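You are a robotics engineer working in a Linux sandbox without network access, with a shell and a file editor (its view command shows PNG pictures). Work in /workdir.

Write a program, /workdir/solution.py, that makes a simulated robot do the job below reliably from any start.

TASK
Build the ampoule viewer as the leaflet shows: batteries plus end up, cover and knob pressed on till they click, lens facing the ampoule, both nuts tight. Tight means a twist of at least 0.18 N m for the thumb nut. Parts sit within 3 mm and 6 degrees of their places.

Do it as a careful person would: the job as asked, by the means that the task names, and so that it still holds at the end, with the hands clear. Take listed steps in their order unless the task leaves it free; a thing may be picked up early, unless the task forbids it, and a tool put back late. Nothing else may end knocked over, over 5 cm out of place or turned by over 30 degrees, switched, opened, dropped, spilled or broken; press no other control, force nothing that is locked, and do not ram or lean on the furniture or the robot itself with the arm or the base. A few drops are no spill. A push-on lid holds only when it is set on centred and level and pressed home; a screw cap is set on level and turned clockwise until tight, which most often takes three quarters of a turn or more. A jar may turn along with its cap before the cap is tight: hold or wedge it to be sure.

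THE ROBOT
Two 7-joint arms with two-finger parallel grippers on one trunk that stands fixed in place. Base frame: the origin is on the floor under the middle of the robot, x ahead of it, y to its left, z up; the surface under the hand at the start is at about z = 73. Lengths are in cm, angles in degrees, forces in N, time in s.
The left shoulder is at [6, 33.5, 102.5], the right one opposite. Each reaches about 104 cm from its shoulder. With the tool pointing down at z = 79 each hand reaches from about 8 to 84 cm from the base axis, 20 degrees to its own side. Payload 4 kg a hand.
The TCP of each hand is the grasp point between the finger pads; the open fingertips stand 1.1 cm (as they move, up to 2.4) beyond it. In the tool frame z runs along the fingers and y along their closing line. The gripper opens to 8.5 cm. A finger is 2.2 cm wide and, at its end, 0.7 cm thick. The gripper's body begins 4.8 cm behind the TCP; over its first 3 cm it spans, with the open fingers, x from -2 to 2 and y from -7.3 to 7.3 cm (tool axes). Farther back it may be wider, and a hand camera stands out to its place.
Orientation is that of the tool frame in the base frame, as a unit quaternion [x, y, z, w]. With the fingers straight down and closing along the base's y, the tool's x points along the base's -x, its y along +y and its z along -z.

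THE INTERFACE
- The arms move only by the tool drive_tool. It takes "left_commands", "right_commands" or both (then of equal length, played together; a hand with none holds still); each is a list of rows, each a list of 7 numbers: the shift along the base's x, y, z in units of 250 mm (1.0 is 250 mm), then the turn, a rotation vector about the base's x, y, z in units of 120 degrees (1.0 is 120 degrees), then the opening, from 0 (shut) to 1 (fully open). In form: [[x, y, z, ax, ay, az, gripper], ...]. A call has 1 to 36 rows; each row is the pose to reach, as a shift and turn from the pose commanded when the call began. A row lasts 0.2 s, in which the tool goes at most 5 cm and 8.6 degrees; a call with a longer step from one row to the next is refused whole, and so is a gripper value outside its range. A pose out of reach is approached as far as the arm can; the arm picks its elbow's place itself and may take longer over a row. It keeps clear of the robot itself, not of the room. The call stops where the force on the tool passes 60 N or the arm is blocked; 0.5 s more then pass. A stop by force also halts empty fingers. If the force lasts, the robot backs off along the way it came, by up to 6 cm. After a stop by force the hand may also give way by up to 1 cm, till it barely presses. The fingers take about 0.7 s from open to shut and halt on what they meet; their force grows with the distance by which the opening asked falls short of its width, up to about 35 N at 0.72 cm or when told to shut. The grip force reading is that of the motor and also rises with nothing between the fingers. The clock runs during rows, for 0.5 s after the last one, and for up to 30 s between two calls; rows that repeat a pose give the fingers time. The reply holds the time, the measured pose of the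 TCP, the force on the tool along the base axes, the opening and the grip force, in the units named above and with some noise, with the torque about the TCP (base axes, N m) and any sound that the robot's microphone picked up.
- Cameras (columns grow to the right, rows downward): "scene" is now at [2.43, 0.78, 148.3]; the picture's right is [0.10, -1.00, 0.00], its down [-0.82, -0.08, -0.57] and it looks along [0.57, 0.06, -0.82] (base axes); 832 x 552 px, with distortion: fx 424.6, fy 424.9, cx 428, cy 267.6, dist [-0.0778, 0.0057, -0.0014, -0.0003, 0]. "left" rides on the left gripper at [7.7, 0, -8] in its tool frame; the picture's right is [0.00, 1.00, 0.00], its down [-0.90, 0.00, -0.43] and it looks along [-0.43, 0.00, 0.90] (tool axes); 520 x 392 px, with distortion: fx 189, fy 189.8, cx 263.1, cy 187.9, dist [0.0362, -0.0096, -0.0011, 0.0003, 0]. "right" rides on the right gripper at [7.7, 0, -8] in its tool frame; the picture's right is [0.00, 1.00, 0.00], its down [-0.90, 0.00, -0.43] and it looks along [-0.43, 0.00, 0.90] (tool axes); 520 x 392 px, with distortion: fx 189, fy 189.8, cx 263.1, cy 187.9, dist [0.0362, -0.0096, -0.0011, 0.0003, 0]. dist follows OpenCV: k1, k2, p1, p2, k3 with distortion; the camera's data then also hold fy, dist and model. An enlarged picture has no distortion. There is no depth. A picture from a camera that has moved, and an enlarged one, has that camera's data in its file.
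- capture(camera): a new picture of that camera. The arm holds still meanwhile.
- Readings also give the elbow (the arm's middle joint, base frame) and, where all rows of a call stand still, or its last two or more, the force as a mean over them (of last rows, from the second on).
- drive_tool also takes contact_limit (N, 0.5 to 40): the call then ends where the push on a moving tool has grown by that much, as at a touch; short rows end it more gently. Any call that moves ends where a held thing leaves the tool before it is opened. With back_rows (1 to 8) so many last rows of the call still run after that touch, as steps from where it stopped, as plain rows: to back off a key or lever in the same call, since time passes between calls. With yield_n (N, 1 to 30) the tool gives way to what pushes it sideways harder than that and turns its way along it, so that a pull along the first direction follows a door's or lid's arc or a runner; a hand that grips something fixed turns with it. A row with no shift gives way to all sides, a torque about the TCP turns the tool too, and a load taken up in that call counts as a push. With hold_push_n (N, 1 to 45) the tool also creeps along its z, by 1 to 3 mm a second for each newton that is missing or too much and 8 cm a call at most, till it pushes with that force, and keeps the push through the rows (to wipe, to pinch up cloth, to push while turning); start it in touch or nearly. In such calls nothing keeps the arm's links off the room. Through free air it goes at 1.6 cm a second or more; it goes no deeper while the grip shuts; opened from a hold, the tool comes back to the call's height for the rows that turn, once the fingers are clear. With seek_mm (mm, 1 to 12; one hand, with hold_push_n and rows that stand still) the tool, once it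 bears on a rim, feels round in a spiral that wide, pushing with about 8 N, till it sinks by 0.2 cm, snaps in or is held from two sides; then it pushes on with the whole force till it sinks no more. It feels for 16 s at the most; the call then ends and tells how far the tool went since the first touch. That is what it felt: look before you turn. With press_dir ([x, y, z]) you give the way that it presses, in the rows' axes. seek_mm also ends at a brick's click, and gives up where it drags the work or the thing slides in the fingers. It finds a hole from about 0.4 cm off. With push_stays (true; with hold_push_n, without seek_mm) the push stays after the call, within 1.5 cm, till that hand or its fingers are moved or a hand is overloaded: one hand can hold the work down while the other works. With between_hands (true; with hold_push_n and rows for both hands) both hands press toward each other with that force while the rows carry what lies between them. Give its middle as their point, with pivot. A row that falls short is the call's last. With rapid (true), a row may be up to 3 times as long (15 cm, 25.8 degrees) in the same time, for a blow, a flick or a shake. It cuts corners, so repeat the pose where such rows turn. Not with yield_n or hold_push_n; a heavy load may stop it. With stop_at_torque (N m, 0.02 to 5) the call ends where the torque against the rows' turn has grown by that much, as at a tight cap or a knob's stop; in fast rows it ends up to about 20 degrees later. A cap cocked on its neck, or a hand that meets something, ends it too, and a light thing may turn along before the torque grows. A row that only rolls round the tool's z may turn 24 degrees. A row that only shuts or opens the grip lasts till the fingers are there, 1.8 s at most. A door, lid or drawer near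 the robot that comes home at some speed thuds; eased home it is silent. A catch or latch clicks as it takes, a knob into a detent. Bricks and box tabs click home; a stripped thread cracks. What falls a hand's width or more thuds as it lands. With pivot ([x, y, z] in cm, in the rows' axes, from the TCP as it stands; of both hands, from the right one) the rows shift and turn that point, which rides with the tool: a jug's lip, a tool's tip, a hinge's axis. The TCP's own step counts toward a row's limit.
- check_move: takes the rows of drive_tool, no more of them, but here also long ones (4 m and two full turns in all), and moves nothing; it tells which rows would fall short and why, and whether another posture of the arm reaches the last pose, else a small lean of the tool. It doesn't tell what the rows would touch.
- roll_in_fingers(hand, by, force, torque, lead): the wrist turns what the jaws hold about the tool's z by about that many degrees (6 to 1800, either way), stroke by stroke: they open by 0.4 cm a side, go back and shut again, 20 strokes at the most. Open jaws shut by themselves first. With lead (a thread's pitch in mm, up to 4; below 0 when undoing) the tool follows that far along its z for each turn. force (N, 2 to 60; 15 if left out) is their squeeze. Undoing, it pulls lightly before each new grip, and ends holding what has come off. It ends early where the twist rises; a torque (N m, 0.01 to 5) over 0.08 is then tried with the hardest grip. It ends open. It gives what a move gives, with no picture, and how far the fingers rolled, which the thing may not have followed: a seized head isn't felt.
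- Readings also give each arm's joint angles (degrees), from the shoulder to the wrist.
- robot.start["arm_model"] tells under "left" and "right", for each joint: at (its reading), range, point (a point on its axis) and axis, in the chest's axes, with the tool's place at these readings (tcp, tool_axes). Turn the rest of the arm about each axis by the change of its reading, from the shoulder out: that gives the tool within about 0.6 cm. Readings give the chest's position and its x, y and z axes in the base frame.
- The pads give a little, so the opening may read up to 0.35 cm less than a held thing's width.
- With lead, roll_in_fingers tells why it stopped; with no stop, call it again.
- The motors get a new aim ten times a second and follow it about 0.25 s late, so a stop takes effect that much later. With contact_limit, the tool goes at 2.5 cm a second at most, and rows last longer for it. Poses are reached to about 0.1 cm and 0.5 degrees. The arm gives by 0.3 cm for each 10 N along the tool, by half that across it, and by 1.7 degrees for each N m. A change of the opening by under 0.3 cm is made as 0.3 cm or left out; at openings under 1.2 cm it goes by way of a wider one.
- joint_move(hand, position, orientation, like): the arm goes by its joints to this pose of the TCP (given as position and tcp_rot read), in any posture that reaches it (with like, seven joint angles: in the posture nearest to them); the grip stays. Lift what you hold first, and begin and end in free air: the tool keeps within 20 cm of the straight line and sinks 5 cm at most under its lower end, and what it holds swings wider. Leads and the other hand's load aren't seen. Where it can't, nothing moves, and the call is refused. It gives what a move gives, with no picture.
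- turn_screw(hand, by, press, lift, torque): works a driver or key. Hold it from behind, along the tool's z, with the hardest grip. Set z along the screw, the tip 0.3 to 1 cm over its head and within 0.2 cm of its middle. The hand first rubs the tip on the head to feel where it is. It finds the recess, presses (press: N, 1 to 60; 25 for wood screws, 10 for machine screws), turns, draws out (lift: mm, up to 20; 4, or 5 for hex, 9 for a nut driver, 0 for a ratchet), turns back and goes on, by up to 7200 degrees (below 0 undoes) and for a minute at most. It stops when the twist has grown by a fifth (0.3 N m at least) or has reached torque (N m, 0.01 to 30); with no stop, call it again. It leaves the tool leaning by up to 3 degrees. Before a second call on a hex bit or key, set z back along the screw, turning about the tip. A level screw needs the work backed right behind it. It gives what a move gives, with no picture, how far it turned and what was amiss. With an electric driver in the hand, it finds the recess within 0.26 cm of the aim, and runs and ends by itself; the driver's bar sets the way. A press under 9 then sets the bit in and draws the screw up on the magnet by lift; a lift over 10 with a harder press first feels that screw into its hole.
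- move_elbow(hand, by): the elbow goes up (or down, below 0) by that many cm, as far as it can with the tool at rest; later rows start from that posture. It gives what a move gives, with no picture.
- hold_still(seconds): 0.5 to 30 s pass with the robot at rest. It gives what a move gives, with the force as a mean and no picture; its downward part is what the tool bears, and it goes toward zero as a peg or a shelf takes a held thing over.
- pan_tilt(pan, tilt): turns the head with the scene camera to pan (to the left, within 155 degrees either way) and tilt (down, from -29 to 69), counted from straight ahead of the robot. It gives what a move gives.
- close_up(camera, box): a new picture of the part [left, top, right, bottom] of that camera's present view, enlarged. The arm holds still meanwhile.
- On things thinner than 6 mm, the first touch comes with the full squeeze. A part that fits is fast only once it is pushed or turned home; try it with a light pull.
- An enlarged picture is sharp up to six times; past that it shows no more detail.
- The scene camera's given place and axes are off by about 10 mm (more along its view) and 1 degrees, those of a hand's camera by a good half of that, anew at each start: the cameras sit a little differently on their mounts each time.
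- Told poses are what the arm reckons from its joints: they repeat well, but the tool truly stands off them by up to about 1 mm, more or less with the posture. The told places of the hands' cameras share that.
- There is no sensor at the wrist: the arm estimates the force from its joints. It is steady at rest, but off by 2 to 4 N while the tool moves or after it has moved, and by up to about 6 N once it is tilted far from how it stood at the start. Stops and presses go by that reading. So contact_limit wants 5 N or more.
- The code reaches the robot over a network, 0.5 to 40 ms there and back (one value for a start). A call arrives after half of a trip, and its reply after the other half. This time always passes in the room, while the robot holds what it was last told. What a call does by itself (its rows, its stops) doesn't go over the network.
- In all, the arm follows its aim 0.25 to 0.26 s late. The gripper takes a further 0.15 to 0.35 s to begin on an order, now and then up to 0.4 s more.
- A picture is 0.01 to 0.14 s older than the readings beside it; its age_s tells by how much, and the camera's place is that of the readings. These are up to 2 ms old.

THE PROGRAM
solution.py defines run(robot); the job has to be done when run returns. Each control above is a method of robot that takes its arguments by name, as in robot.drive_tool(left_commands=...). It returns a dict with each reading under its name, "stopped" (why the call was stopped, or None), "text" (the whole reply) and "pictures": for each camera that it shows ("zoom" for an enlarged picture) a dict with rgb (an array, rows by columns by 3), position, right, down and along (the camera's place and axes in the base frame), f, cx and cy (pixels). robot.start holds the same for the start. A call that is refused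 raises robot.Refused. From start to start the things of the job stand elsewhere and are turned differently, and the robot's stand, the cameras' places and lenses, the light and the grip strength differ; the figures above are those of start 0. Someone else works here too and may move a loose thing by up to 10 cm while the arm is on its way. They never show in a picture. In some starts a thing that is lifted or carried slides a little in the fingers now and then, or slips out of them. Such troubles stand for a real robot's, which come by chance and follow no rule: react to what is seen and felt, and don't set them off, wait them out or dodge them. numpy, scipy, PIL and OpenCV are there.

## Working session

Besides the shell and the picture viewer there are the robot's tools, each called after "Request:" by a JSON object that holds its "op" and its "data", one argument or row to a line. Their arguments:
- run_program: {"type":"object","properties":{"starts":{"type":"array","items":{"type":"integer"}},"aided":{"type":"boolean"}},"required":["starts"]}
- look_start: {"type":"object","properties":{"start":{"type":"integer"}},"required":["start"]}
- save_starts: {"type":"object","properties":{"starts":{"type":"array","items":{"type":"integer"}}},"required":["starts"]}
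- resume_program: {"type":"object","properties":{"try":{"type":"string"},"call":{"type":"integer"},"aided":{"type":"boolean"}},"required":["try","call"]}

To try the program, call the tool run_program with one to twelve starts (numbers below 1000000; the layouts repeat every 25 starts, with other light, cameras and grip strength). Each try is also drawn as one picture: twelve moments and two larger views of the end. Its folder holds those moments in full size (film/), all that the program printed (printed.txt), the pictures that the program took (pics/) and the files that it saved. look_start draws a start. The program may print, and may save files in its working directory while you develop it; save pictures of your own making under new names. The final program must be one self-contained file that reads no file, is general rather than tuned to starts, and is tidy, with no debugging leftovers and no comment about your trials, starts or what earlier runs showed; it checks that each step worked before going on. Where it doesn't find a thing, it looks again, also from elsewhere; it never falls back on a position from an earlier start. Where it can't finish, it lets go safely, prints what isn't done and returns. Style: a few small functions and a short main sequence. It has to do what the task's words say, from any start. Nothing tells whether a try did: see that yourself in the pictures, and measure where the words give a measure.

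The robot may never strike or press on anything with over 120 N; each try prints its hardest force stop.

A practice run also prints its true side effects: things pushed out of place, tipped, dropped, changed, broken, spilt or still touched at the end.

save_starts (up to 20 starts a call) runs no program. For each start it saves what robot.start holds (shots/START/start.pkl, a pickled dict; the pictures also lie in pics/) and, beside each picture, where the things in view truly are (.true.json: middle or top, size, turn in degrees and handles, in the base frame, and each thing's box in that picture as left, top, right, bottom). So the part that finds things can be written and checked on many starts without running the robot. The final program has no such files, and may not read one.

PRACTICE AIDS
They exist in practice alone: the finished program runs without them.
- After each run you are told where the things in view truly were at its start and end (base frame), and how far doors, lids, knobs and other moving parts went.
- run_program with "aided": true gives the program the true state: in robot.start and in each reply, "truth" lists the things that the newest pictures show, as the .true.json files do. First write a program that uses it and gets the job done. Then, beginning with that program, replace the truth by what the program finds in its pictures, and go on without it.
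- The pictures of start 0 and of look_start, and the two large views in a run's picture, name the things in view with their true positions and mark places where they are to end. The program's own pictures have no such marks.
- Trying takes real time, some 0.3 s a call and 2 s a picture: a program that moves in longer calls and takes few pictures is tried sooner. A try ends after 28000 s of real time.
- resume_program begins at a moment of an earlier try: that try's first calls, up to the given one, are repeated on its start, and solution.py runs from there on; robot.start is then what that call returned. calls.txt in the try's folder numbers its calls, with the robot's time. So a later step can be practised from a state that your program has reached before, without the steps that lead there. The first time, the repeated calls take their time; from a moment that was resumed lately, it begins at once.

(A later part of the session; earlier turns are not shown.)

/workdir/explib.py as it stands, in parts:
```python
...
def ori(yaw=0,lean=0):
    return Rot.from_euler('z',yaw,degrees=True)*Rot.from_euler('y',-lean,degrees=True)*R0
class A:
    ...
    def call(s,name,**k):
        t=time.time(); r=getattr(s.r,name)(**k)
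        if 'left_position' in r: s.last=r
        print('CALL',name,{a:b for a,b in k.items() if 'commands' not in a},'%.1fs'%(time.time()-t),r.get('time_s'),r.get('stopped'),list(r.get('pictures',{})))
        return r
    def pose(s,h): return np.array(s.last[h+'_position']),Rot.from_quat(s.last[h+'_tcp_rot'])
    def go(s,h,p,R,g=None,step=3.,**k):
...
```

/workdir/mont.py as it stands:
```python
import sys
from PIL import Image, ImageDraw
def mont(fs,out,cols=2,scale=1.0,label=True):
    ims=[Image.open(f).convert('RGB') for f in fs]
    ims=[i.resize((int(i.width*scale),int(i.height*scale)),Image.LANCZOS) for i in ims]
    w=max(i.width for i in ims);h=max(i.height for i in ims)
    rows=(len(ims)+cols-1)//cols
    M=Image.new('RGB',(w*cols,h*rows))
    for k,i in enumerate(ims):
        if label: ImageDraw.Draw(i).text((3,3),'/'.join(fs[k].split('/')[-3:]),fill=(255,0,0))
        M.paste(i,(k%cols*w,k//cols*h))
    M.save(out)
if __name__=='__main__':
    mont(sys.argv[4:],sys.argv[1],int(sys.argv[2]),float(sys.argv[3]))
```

View /workdir/m1.png

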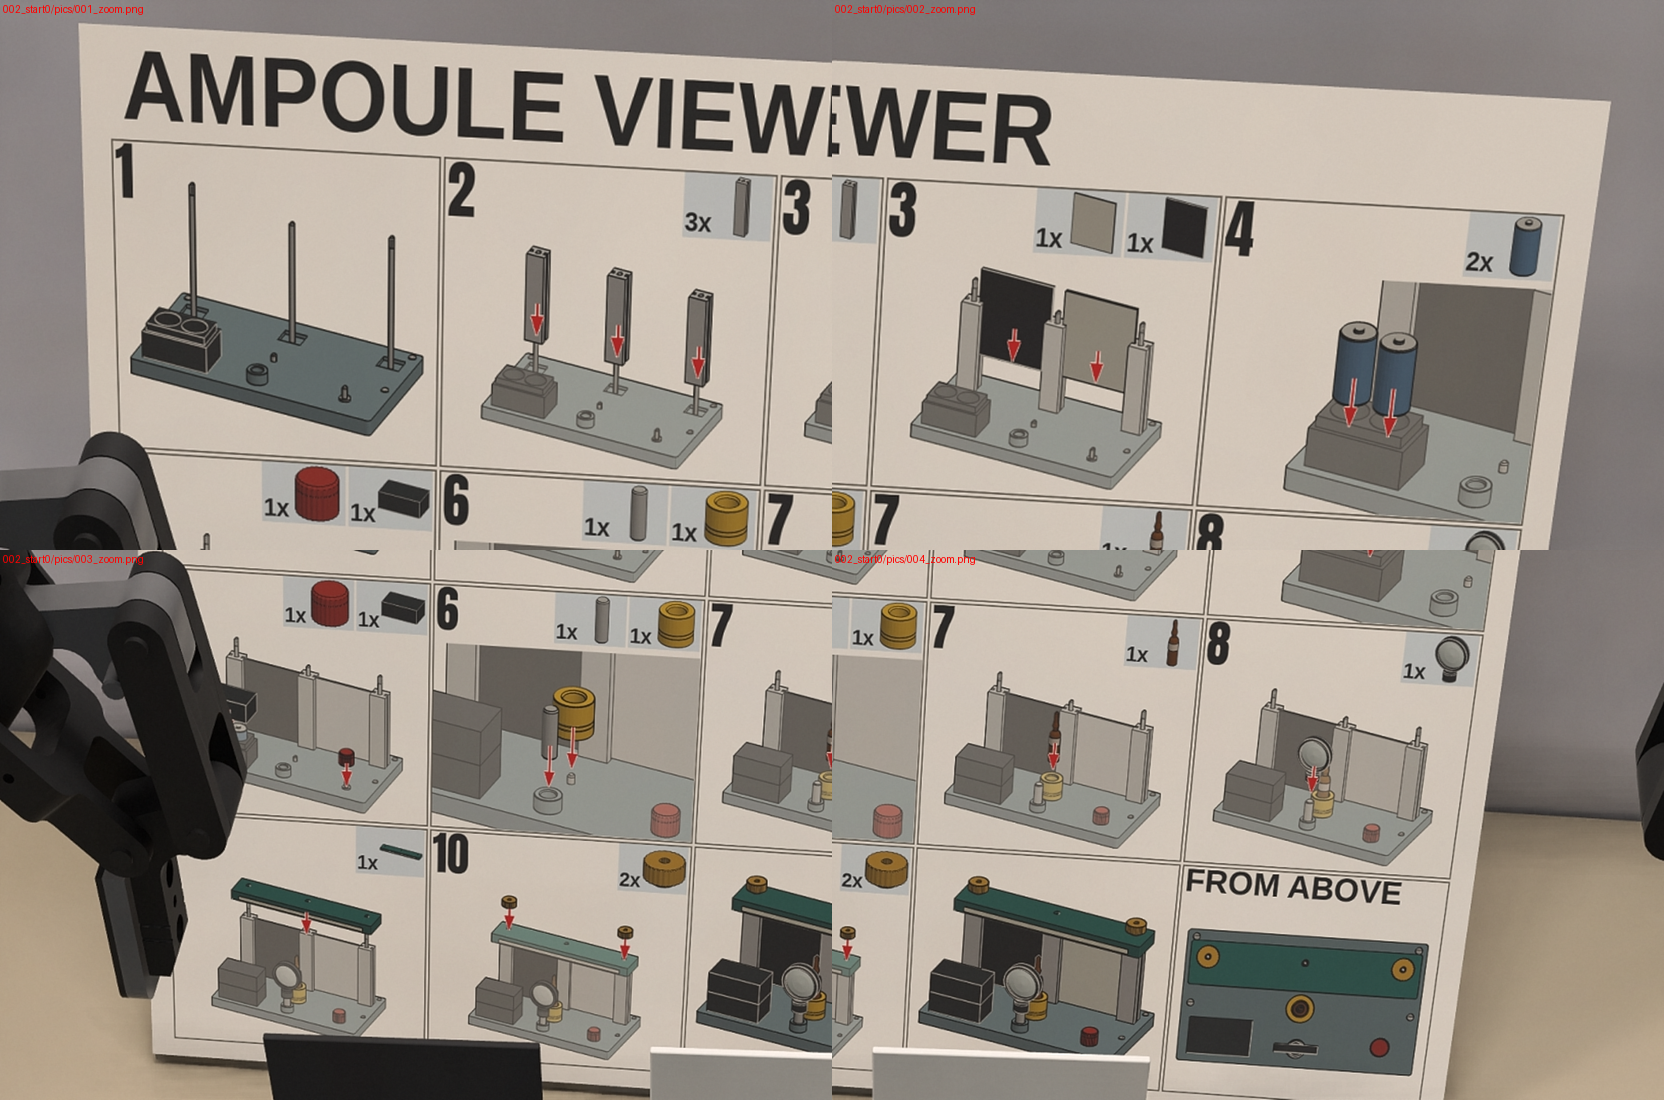

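View /workdir/m2.png

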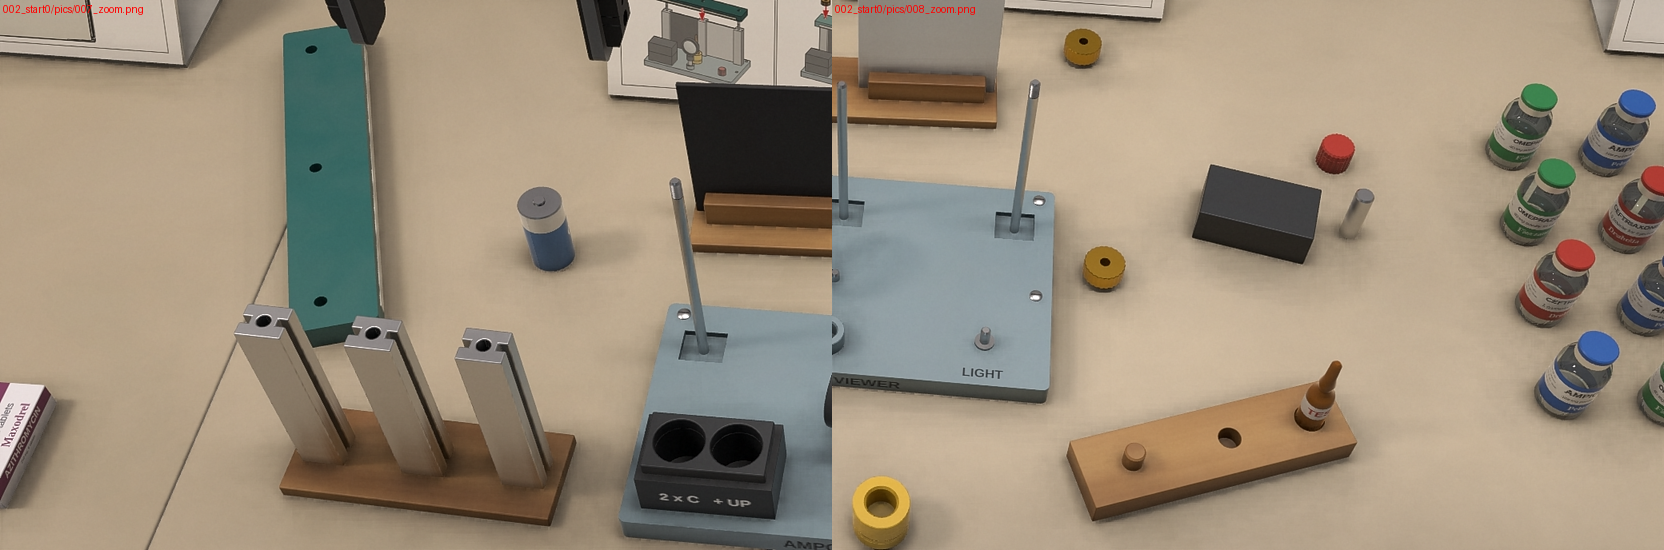

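```bash
cd /workdir; rm m?.png; R=runs/003_start1/pics; python3 mont.py m1.png 3 1 $R/003_left.png $R/004_zoom.png $R/008_zoom.png $R/012_zoom.png $R/016_zoom.png $R/021_zoom.png $R/025_zoom.png $R/015_left.png $R/024_left.png; python3 mont.py m2.png 3 0.7 $R/009_zoom.png $R/017_zoom.png $R/026_zoom.png; cat $R/007_left.json $R/008_zoom.json $R/009_zoom.json
```

```text
{"position": [47.26, 7.06, 104.05], "right": [-0.0001, 1.0, 0.0008], "down": [0.9028, -0.0002, 0.4302], "along": [0.4302, 0.0007, -0.9027], "f": 189.0, "cx": 263.1, "cy": 187.9, "fy": 189.8, "dist": [0.0362, -0.0096, -0.0011, 0.0003, 0], "model": "radial", "age_s": 0.041}{"position": [47.26, 7.06, 104.05], "right": [-0.0001, 1.0, 0.0008], "down": [0.9028, -0.0002, 0.4302], "along": [0.4302, 0.0007, -0.9027], "f": 383.7, "cx": 266.1, "cy": 332.9, "age_s": 0.027}{"position": [2.43, -0.67, 148.29], "right": [-0.0841, -0.9965, 0.0], "down": [-0.8176, 0.069, -0.5716], "along": [0.5696, -0.0481, -0.8205], "f": 1319.9, "cx": 437.9, "cy": 406.6, "age_s": 0.027}
```

View /workdir/m1.png

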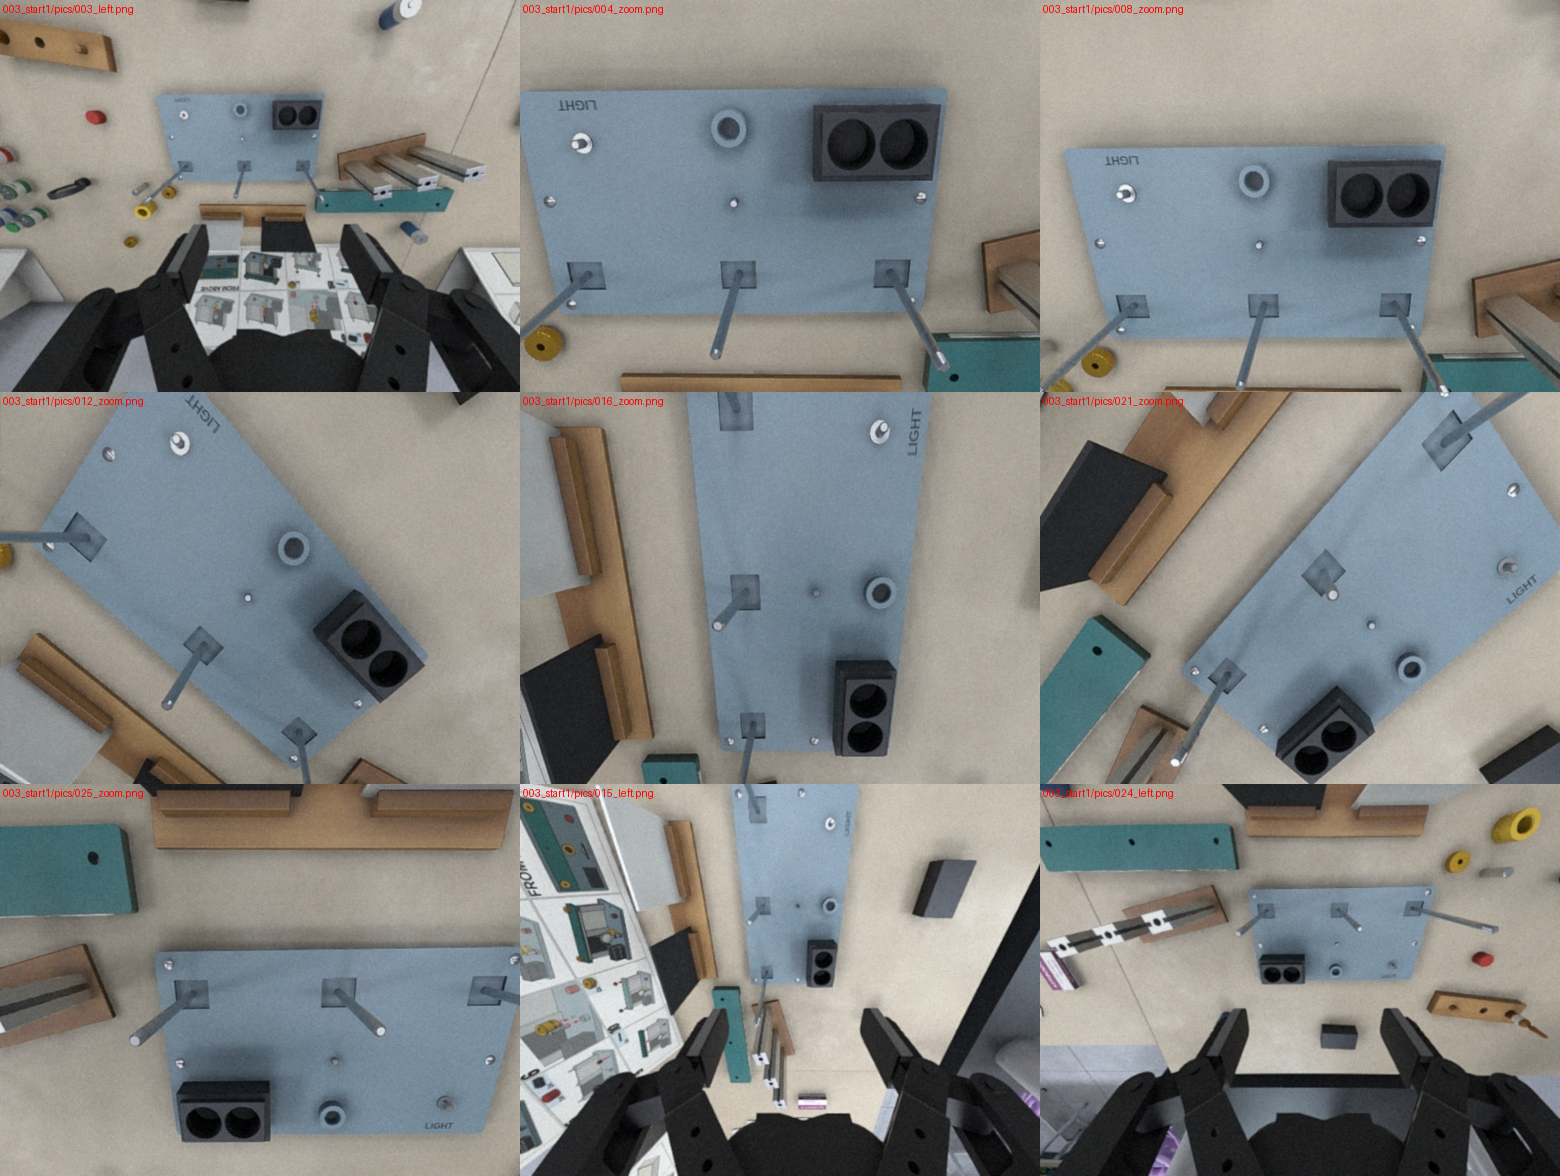

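View /workdir/m2.png

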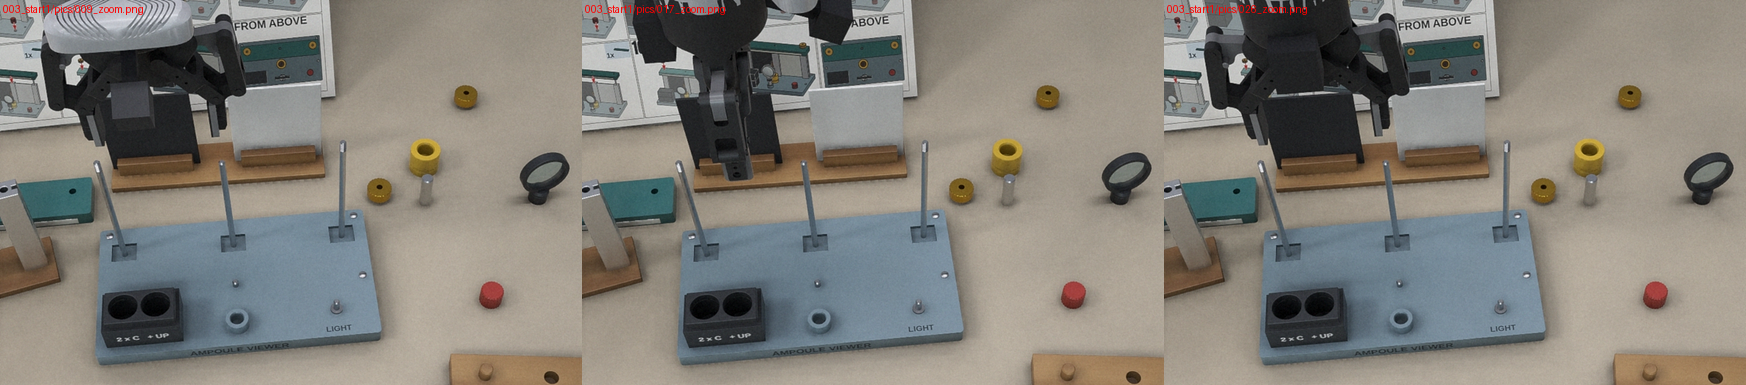

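```bash
cd /workdir; cat > t1.py <<'E'
import pickle,numpy as np
from scipy.spatial.transform import Rotation as Rot
np.set_printoptions(precision=3,suppress=True,linewidth=200)
for s in range(12):
    st=pickle.load(open(f'shots/{s}/start.pkl','rb'))
    o=[]
    for h in('left','right'):
        p=st['pictures'][h];R=Rot.from_quat(st[h+'_tcp_rot']).as_matrix()
        o+=[R.T@(p['position']-np.array(st[h+'_position'])),R.T@p['along'],(R.T@p['right'])[[0,2]]]
    print(s,*o,p['cx'],p['cy'],p['dist'][:2])
m=st['arm_model']['left'];P=np.array(m['point']+[m['tcp']]);print(np.linalg.norm(np.diff(P,axis=0),axis=1))
E
python3 t1.py; for i in 003_left 004_zoom 007_left 008_zoom 011_left 012_zoom; do cut -c1-140 runs/003_start1/pics/$i.json; echo; done
```

```text
0 [ 7.57  0.   -8.05] [-0.431 -0.     0.902] [0.002 0.001] [ 7.564  0.04  -7.925] [-0.43  -0.001  0.903] [0.    0.001] 263.1 187.9 [ 0.036 -0.01 ]
1 [ 7.66   0.115 -8.07 ] [-0.43  -0.     0.903] [-0.002 -0.001] [ 7.664  0.11  -7.925] [-0.43  -0.001  0.903] [-0.001  0.   ] 263.1 187.9 [ 0.036 -0.01 ]
2 [ 7.704  0.065 -8.035] [-0.431 -0.     0.902] [0. 0.] [ 7.694  0.1   -7.935] [-0.431 -0.     0.902] [0.002 0.001] 263.1 187.9 [ 0.036 -0.01 ]
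3 [ 7.68 -0.08 -8.1 ] [-0.431  0.002  0.902] [ 0.    -0.002] [ 7.698 -0.11  -7.921] [-0.431  0.001  0.903] [ 0.001 -0.001] 263.1 187.9 [ 0.036 -0.01 ]
4 [ 7.646 -0.029 -8.045] [-0.431  0.     0.902] [-0. -0.] [ 7.574 -0.03  -7.935] [-0.43   0.001  0.903] [ 0.001 -0.001] 263.1 187.9 [ 0.036 -0.01 ]
5 [ 7.744 -0.101 -8.065] [-0.43   0.001  0.903] [ 0.    -0.001] [ 7.76 -0.11 -7.93] [-0.431  0.001  0.902] [ 0.    -0.001] 263.1 187.9 [ 0.036 -0.01 ]
6 [ 7.646  0.045 -8.025] [-0.432  0.001  0.902] [ 0.003 -0.   ] [ 7.634  0.081 -7.945] [-0.431  0.001  0.902] [ 0.    -0.001] 263.1 187.9 [ 0.036 -0.01 ]
7 [ 7.746  0.014 -8.005] [-0.43   0.     0.903] [-0. -0.] [ 7.8    0.011 -7.94 ] [-0.429 -0.001  0.903] [-0.     0.001] 263.1 187.9 [ 0.036 -0.01 ]
8 [ 7.68 -0.07 -8.02] [-0.43   0.     0.903] [ 0.001 -0.   ] [ 7.72 -0.09 -7.99] [-0.429  0.001  0.903] [ 0.001 -0.001] 263.1 187.9 [ 0.036 -0.01 ]
9 [ 7.73 -0.07 -8.07] [-0.429  0.001  0.903] [0.003 0.   ] [ 7.72  -0.095 -7.94 ] [-0.429  0.     0.903] [0.001 0.   ] 263.1 187.9 [ 0.036 -0.01 ]
10 [ 7.75   0.056 -8.06 ] [-0.431  0.001  0.902] [0.002 0.   ] [ 7.794  0.084 -7.926] [-0.43   0.001  0.903] [ 0.002 -0.   ] 263.1 187.9 [ 0.036 -0.01 ]
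11 [ 7.63 -0.02 -8.03] [-0.431  0.     0.902] [0.001 0.   ] [ 7.59  -0.036 -7.96 ] [-0.432  0.     0.902] [ 0. -0.] 263.1 187.9 [ 0.036 -0.01 ]
[12.851 21.044 21.052 20.855 10.592 16.75  14.2  ]
{"position": [47.37, 7.05, 108.04], "right": [0.0005, 1.0, 0.0015], "down": [0.9031, -0.0011, 0.4294], "along": [0.4294, 0.0012, -0.9031], "

{"position": [47.37, 7.05, 108.05], "right": [0.0004, 1.0, 0.0014], "down": [0.903, -0.001, 0.4296], "along": [0.4296, 0.0011, -0.903], "f":

{"position": [47.26, 7.06, 104.05], "right": [-0.0001, 1.0, 0.0008], "down": [0.9028, -0.0002, 0.4302], "along": [0.4302, 0.0007, -0.9027], 

{"position": [47.26, 7.06, 104.05], "right": [-0.0001, 1.0, 0.0008], "down": [0.9028, -0.0002, 0.4302], "along": [0.4302, 0.0007, -0.9027], 

{"position": [49.68, 1.63, 104.11], "right": [-0.705, 0.7091, 0.0027], "down": [0.641, 0.6358, 0.4301], "along": [0.3033, 0.3049, -0.9028], 

{"position": [49.68, 1.63, 104.11], "right": [-0.705, 0.7091, 0.0026], "down": [0.641, 0.6358, 0.4301], "along": [0.3034, 0.3049, -0.9028], 
```

```bash
cd /workdir; grep -A1 "CALL drive" runs/003_start1/printed.txt | grep err | cut -c1-60; cat > t1.py <<'E'
import json,numpy as np
np.set_printoptions(precision=3,suppress=True,linewidth=200)
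a=np.arcsin(0.4305)
M=np.array([[0,-np.cos(a),-np.sin(a)],[1,0,0],[0,-np.sin(a),np.cos(a)]])
for n in ('003','007','011','015','020','024'):
    p=json.load(open(f'runs/003_start1/pics/{n}_left.json'))
    C=np.array([p['right'],p['down'],p['along']]).T
    R=C@M.T
    print(n,np.array(p['position'])-R@[7.7,0,-8]-[55,7,96], R[:,2])
E
python3 t1.py
```

```text
   err [-0.04 -0.03  0.02] [ 0.21 -0.15 -0.04] [-64.5, 11.6,
   err [0.02 0.   0.  ] [0. 0. 0.] [10.9, 40.2, -35.7, 63.7,
   err [-0.07 -0.01 -0.01] [0.   0.   0.11] [10.3, 41.6, -35
   err [0.1  0.   0.05] [ 0.11  0.04 -0.08] [15.2, 39.7, -24
   err [-0.05  0.02  0.  ] [-0.   -0.16 -0.16] [20.4, 37.9, 
   err [ 0.01 -0.07  0.01] [-0.11  0.04  0.23] [25.8, 37.3, 
   err [0.03 0.05 0.02] [ 0.11  0.11 -0.11] [31.3, 37.1, 6.7
003 [0.06  0.059 4.031] [-0.001  0.002 -1.   ]
007 [-0.042  0.067  0.048] [-0.     0.001 -1.   ]
011 [0.123 0.071 0.106] [-0.002  0.001 -1.   ]
015 [-0.034  0.112  0.072] [ 0.002  0.002 -1.   ]
020 [0.058 0.06  0.049] [-0.002 -0.    -1.   ]
024 [0.03  0.165 0.11 ] [-0.003  0.003 -1.   ]
```

```bash
cd /workdir; cat >> explib.py <<'E'
_a=np.arcsin(0.4305)
MR=np.array([[0,-np.cos(_a),-np.sin(_a)],[1,0,0],[0,-np.sin(_a),np.cos(_a)]])
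def look(a,h,pt,rad):
    p,q=a.pose(h);R=q.as_matrix();c=p+R@[7.7,0,-8];v=(R@MR).T@(np.array(pt)-c)
    u=263+189*v[0]/v[2];w=188+189*v[1]/v[2];r=max(189*rad/v[2],32.7)
    b=[max(0,u-r*1.326),max(0,w-r),min(520,u+r*1.326),min(392,w+r)]
    try: return a.call('close_up',camera=h,box=[int(x) for x in b])
    except a.r.Refused as e: print('refused',e)
def camat(a,h,c,yaw):
    R=ori(yaw); return a.go(h,np.array(c)-R.apply([7.7,0,-8]),R)
E
cat explib.py > solution.py; cat >> solution.py <<'E'
def run(robot):
    a=A(robot)
    T=robot.start['truth']
    a.go('right',[40,-40,110],ori(-20))
    B=np.array([53.5,3.5,74.6])
    for h,sg in (('left',1),('right',-1)):
        if h=='right': a.go('left',[40,40,110],ori(20))
        for (dx,dy,z,yaw) in ((-8,0,102,0),(-16,4,101,0),(-3,-10,101,60),(2,-8,103,110),(8,0,102,170)):
            camat(a,h,[B[0]+dx,B[1]+dy*sg,z],yaw*sg)
            look(a,h,B+[0,0,2],13)
            if h=='left':
              for d in ([-4,8,3],[-2,0,1],[-4,-9,0],[5,10.5,6],[5,0,6],[5,-10.5,6]): look(a,h,B+d,5)
        for t in T:
            c=np.array(t['centre'])
            if (c[1]>8)!=(h=='left'): continue
            if t['name']=='grooved post' and abs(c[1]-28)>1: continue
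            for dx,dy,yaw in((-3,0,15),(-17,0,15),(-6,-13,75)):
                camat(a,h,[min(c[0]+dx,68),c[1]+dy*sg,101],yaw*sg)
                print('LOOK',t['name'],t['centre'],t['yaw'])
                look(a,h,c,max(t['size'])*.5+1.5)
        a.go(h,[50,10*sg,105],ori(60*sg))
E
```

```text
(no output)
```

Request:
{"op": "run_program", "data": {
  "starts": [1],
  "aided": true
}}

```text
start 1: the program ran to its end; ended at 137 s after 138 calls; force stops 0; side effects: none; picture: runs/004_start1/film.png
truly, at the start (base frame, cm): grooved post middle [56.6, 33.5, 79.4], turned -77.0 degrees; grooved post middle [57.9, 28.0, 79.4], turned -77.0 degrees; grooved post middle [59.2, 22.6, 79.4], turned -77.0 degrees; black panel middle [70.7, 10.3, 79.1], turned -91.0 degrees; white panel middle [70.4, -2.9, 79.1], turned -91.0 degrees; lamp bar middle [66.7, 30.1, 73.8], turned -89.0 degrees; battery middle [73.6, 37.9, 75.5], turned 154.0 degrees; battery middle [37.7, 24.0, 75.5], turned -105.0 degrees; spinner cup middle [68.2, -18.5, 74.4], turned 147.0 degrees; lens stalk middle [63.2, -17.8, 75.0], turned -138.0 degrees; magnifying lens middle [62.5, -29.8, 76.3], turned 99.0 degrees; test ampoule middle [39.6, -30.5, 77.1], turned -98.0 degrees; thumb nut middle [77.4, -24.8, 73.7], turned 57.0 degrees; thumb nut middle [64.6, -13.2, 73.7], turned 95.0 degrees; battery cover middle [33.3, 0.9, 74.4], turned 87.0 degrees; dimmer knob middle [50.3, -22.2, 73.9], turned 89.0 degrees
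truly, at the end (base frame, cm): grooved post middle [56.6, 33.5, 79.4], turned -77.0 degrees; grooved post middle [57.9, 28.0, 79.4], turned -77.0 degrees; grooved post middle [59.2, 22.6, 79.4], turned -77.0 degrees; black panel middle [70.7, 10.3, 79.1], turned -91.0 degrees; white panel middle [70.4, -2.9, 79.1], turned -91.0 degrees; lamp bar middle [66.7, 30.1, 73.8], turned -89.0 degrees; battery middle [73.6, 37.9, 75.5], turned 154.0 degrees; battery middle [37.7, 24.0, 75.5], turned -105.0 degrees; spinner cup middle [68.2, -18.5, 74.4], turned 147.0 degrees; lens stalk middle [63.2, -17.8, 75.0], turned -138.0 degrees; magnifying lens middle [62.5, -29.8, 76.3], turned 99.0 degrees; test ampoule middle [39.6, -30.5, 77.1], turned -98.0 degrees; thumb nut middle [77.4, -24.8, 73.7], turned 57.0 degrees; thumb nut middle [64.6, -13.2, 73.7], turned 95.0 degrees; battery cover middle [33.3, 0.9, 74.4], turned 87.0 degrees; dimmer knob middle [50.3, -22.2, 73.9], turned 89.0 degrees
humb nut [64.6, -13.2, 73.7] 95.0
CALL close_up {'camera': 'right', 'box': [225, 89, 311, 154]} 1.3s None None ['zoom']
CALL drive_tool {} 1.1s 117.8 None []
   err [ 0.03 -0.08  0.07] [ 0.07 -0.36  0.07] [0.6, 38.6, -34.0, 80.1, 22.3, 67.7, 127.9] [0.1, 1.9, -3.1] 8.53
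LOOK thumb nut [64.6, -13.2, 73.7] 95.0
CALL close_up {'camera': 'right', 'box': [245, 172, 332, 237]} 0.7s None None ['zoom']
CALL drive_tool {} 1.5s 120.3 None []
   err [-0.04  0.11  0.02] [ 0.   0.  -0.3] [17.0, 46.6, -17.9, 59.4, 13.3, 75.8, 71.9] [-1.3, 0.0, 0.8] 8.53
LOOK thumb nut [64.6, -13.2, 73.7] 95.0
CALL close_up {'camera': 'right', 'box': [234, 161, 321, 227]} 0.8s None None ['zoom']
CALL drive_tool {} 2.0s 122.8 None []
   err [ 0.   -0.13 -0.02] [-0.21  0.14  0.18] [20.7, 30.8, -36.8, 94.7, 20.4, 61.7, 101.7] [0.3, 1.4, -0.8] 8.53
LOOK battery cover [33.3, 0.9, 74.4] 87.0
CALL close_up {'camera': 'right', 'box': [219, 83, 321, 160]} 1.3s None None ['zoom']
CALL drive_tool {} 1.3s 124.5 None []
   err [-0.01  0.05  0.03] [0.24 0.08 0.07] [29.1, 20.8, -41.1, 110.4, 16.5, 54.6, 87.1] [0.1, 0.9, -1.5] 8.53
LOOK battery cover [33.3, 0.9, 74.4] 87.0
CALL close_up {'camera': 'right', 'box': [245, 176, 332, 241]} 0.7s None None ['zoom']
CALL drive_tool {} 2.0s 127.0 None []
   err [ 0.03  0.06 -0.1 ] [-0.27  0.21  0.11] [43.8, 29.2, -23.3, 93.2, 12.7, 60.6, 34.4] [-2.0, 1.3, 1.0] 8.53
LOOK battery cover [33.3, 0.9, 74.4] 87.0
CALL close_up {'camera': 'right', 'box': [235, 163, 321, 228]} 0.7s None None ['zoom']
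CALL drive_tool {} 2.0s 130.6 None []
   err [-0.02 -0.09  0.02] [-0.08  0.24 -0.29] [-10.5, 35.7, -34.2, 85.5, 21.0, 65.6, 137.3] [-2.2, 1.7, -0.3] 8.53
LOOK dimmer knob [50.3, -22.2, 73.9] 89.0
CALL close_up {'camera': 'right', 'box': [226, 89, 312, 154]} 1.2s None None ['zoom']
CALL drive_tool {} 1.4s 132.3 None []
   err [0.03 0.05 0.01] [ 0.21 -0.14  0.07] [-16.8, 19.5, -39.5, 111.6, 15.2, 53.9, 134.9] [1.5, 2.0, 0.2] 8.53
LOOK dimmer knob [50.3, -22.2, 73.9] 89.0
CALL close_up {'camera': 'right', 'box': [245, 173, 331, 239]} 0.7s None None ['zoom']
CALL drive_tool {} 2.0s 134.8 None []
   err [ 0.02 -0.03  0.01] [ 0.09 -0.07  0.11] [5.6, 25.9, -23.3, 98.3, 11.9, 58.1, 72.0] [1.0, 1.1, 0.4] 8.53
LOOK dimmer knob [50.3, -22.2, 73.9] 89.0
CALL close_up {'camera': 'right', 'box': [234, 161, 321, 227]} 0.7s None None ['zoom']
CALL drive_tool {} 1.4s 136.5 None []
   err [0.   0.02 0.04] [-0.24  0.27 -0.  ] [11.7, 29.1, -27.7, 70.5, 13.2, 83.9, 82.1] [-2.6, -0.9, -0.3] 8.53
```

```bash
cd /workdir; R=runs/004_start1/pics; L=($(ls $R/*zoom.png)); echo ${#L[@]}; for f in ${L[@]}; do basename $f _zoom.png; done | tr '\n' ' '; python3 mont.py m1.png 3 1 ${L[@]:8:6} ${L[@]:35:6}; python3 mont.py m2.png 4 0.8 ${L[@]:41:9:1} 2>/dev/null; python3 mont.py m2.png 4 0.8 ${L[42]} ${L[45]} ${L[48]} ${L[49]} ${L[56]} ${L[59]} ${L[62]} ${L[65]} ${L[66]} ${L[68]} ${L[74]} ${L[77]} ${L[80]} ${L[61]} ${L[64]} ${L[67]}
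```

```text
82
003 004 005 006 007 008 009 012 013 014 015 016 017 018 020 021 022 023 024 025 026 028 029 030 031 033 034 035 037 038 039 040 041 042 043 046 048 050 053 055 057 060 062 064 067 069 071 074 076 078 084 086 088 091 093 096 098 100 103 105 107 110 112 114 117 119 121 124 126 128 131 133 135 138 140 142 145 147 149 152 154 156 bash: L[@]: 9:1: arithmetic syntax error in expression (error token is ":1")
```

View /workdir/m1.png

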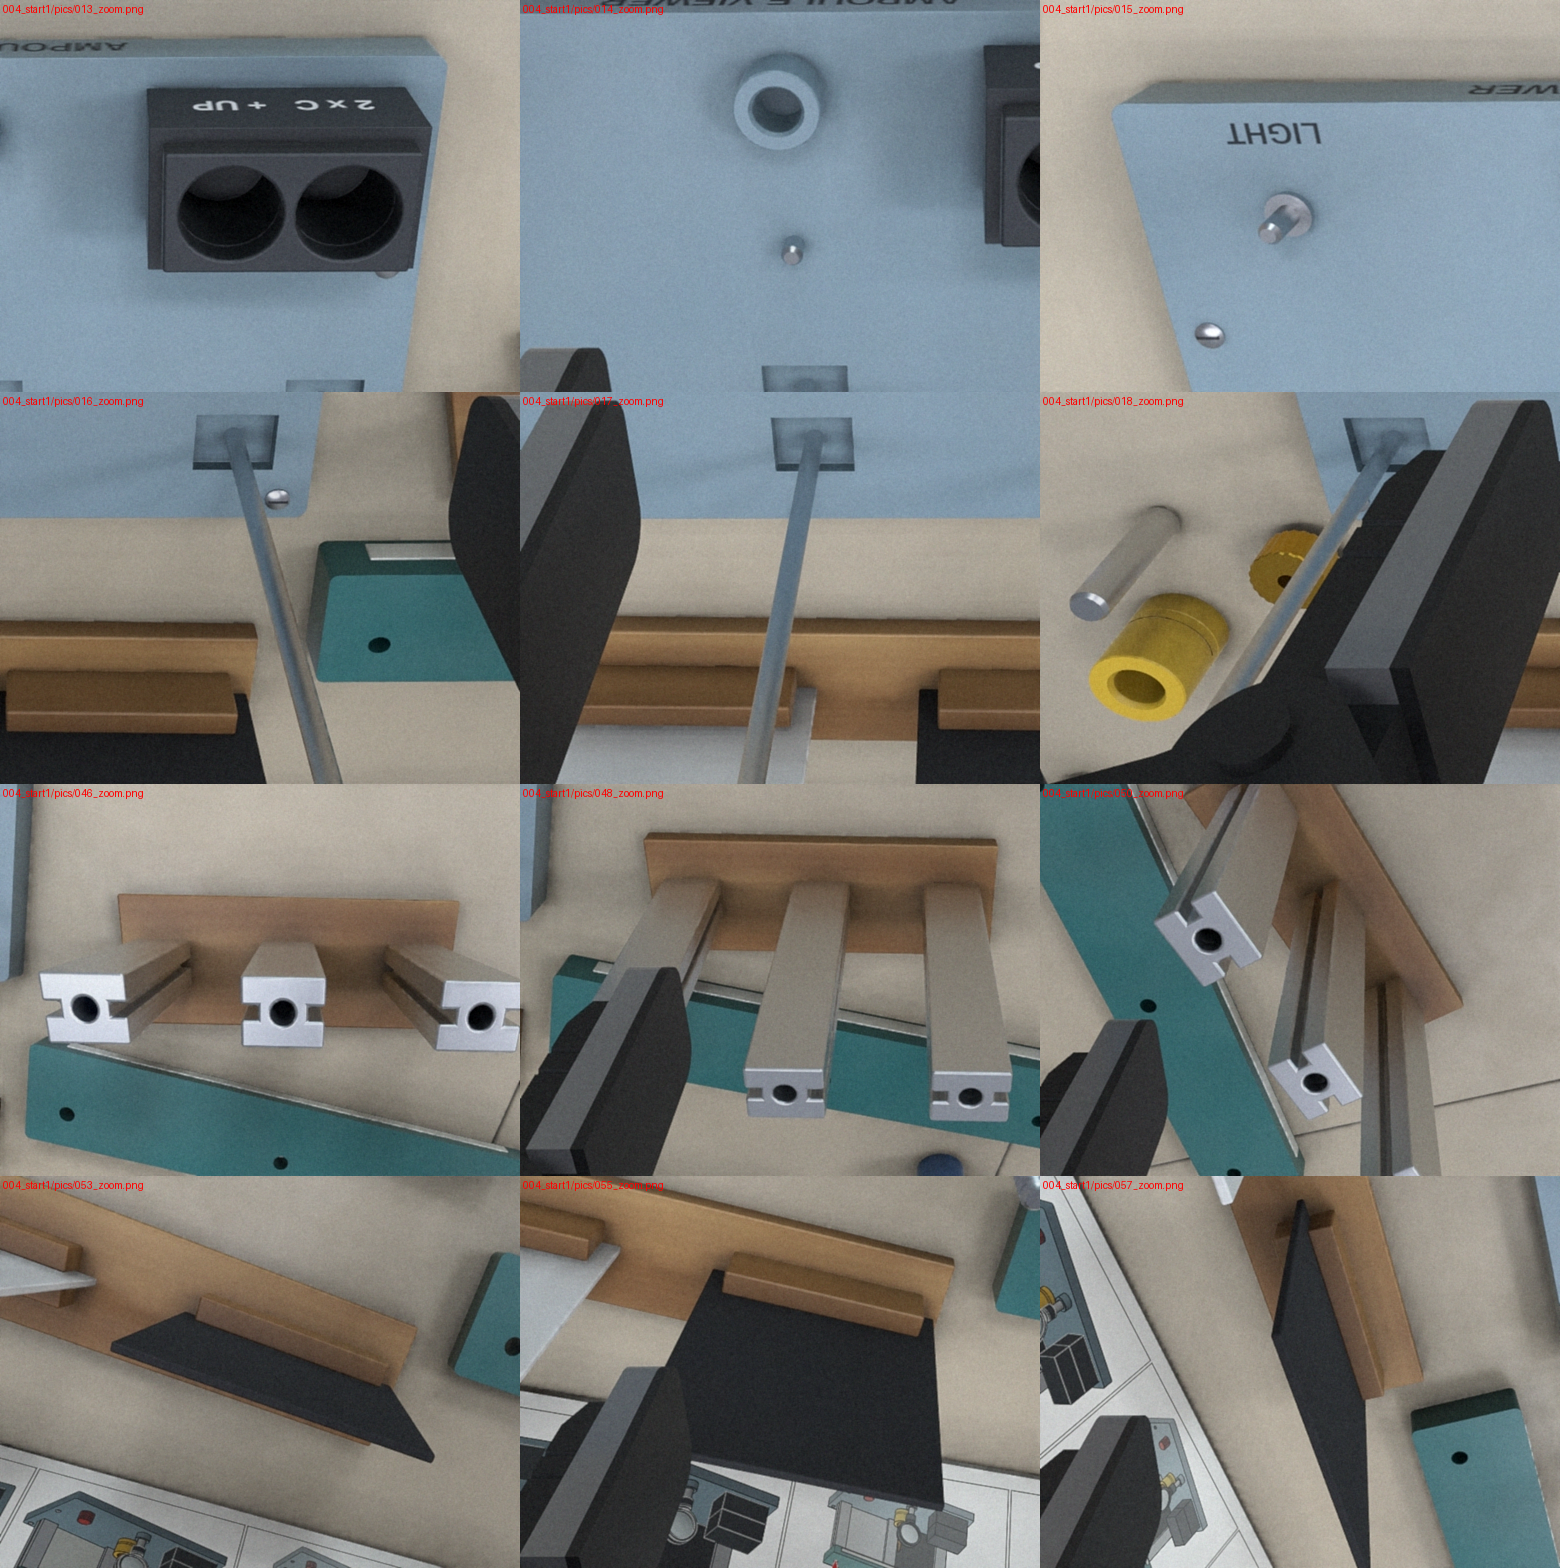

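View /workdir/m2.png

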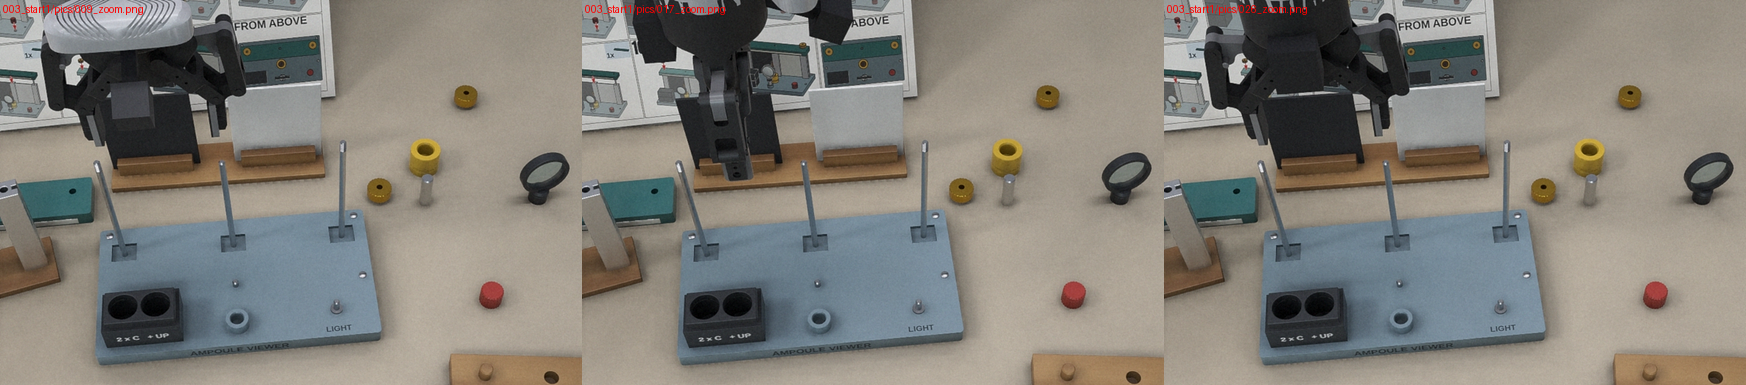

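```bash
cd /workdir; rm m2.png; R=runs/004_start1/pics; python3 mont.py m2.png 4 0.8 $(for n in 062 069 105 112 119 117 121 126 124 133 131 147 154 152 076 098; do echo $R/${n}_zoom.png; done)
```

```text
(no output)
```

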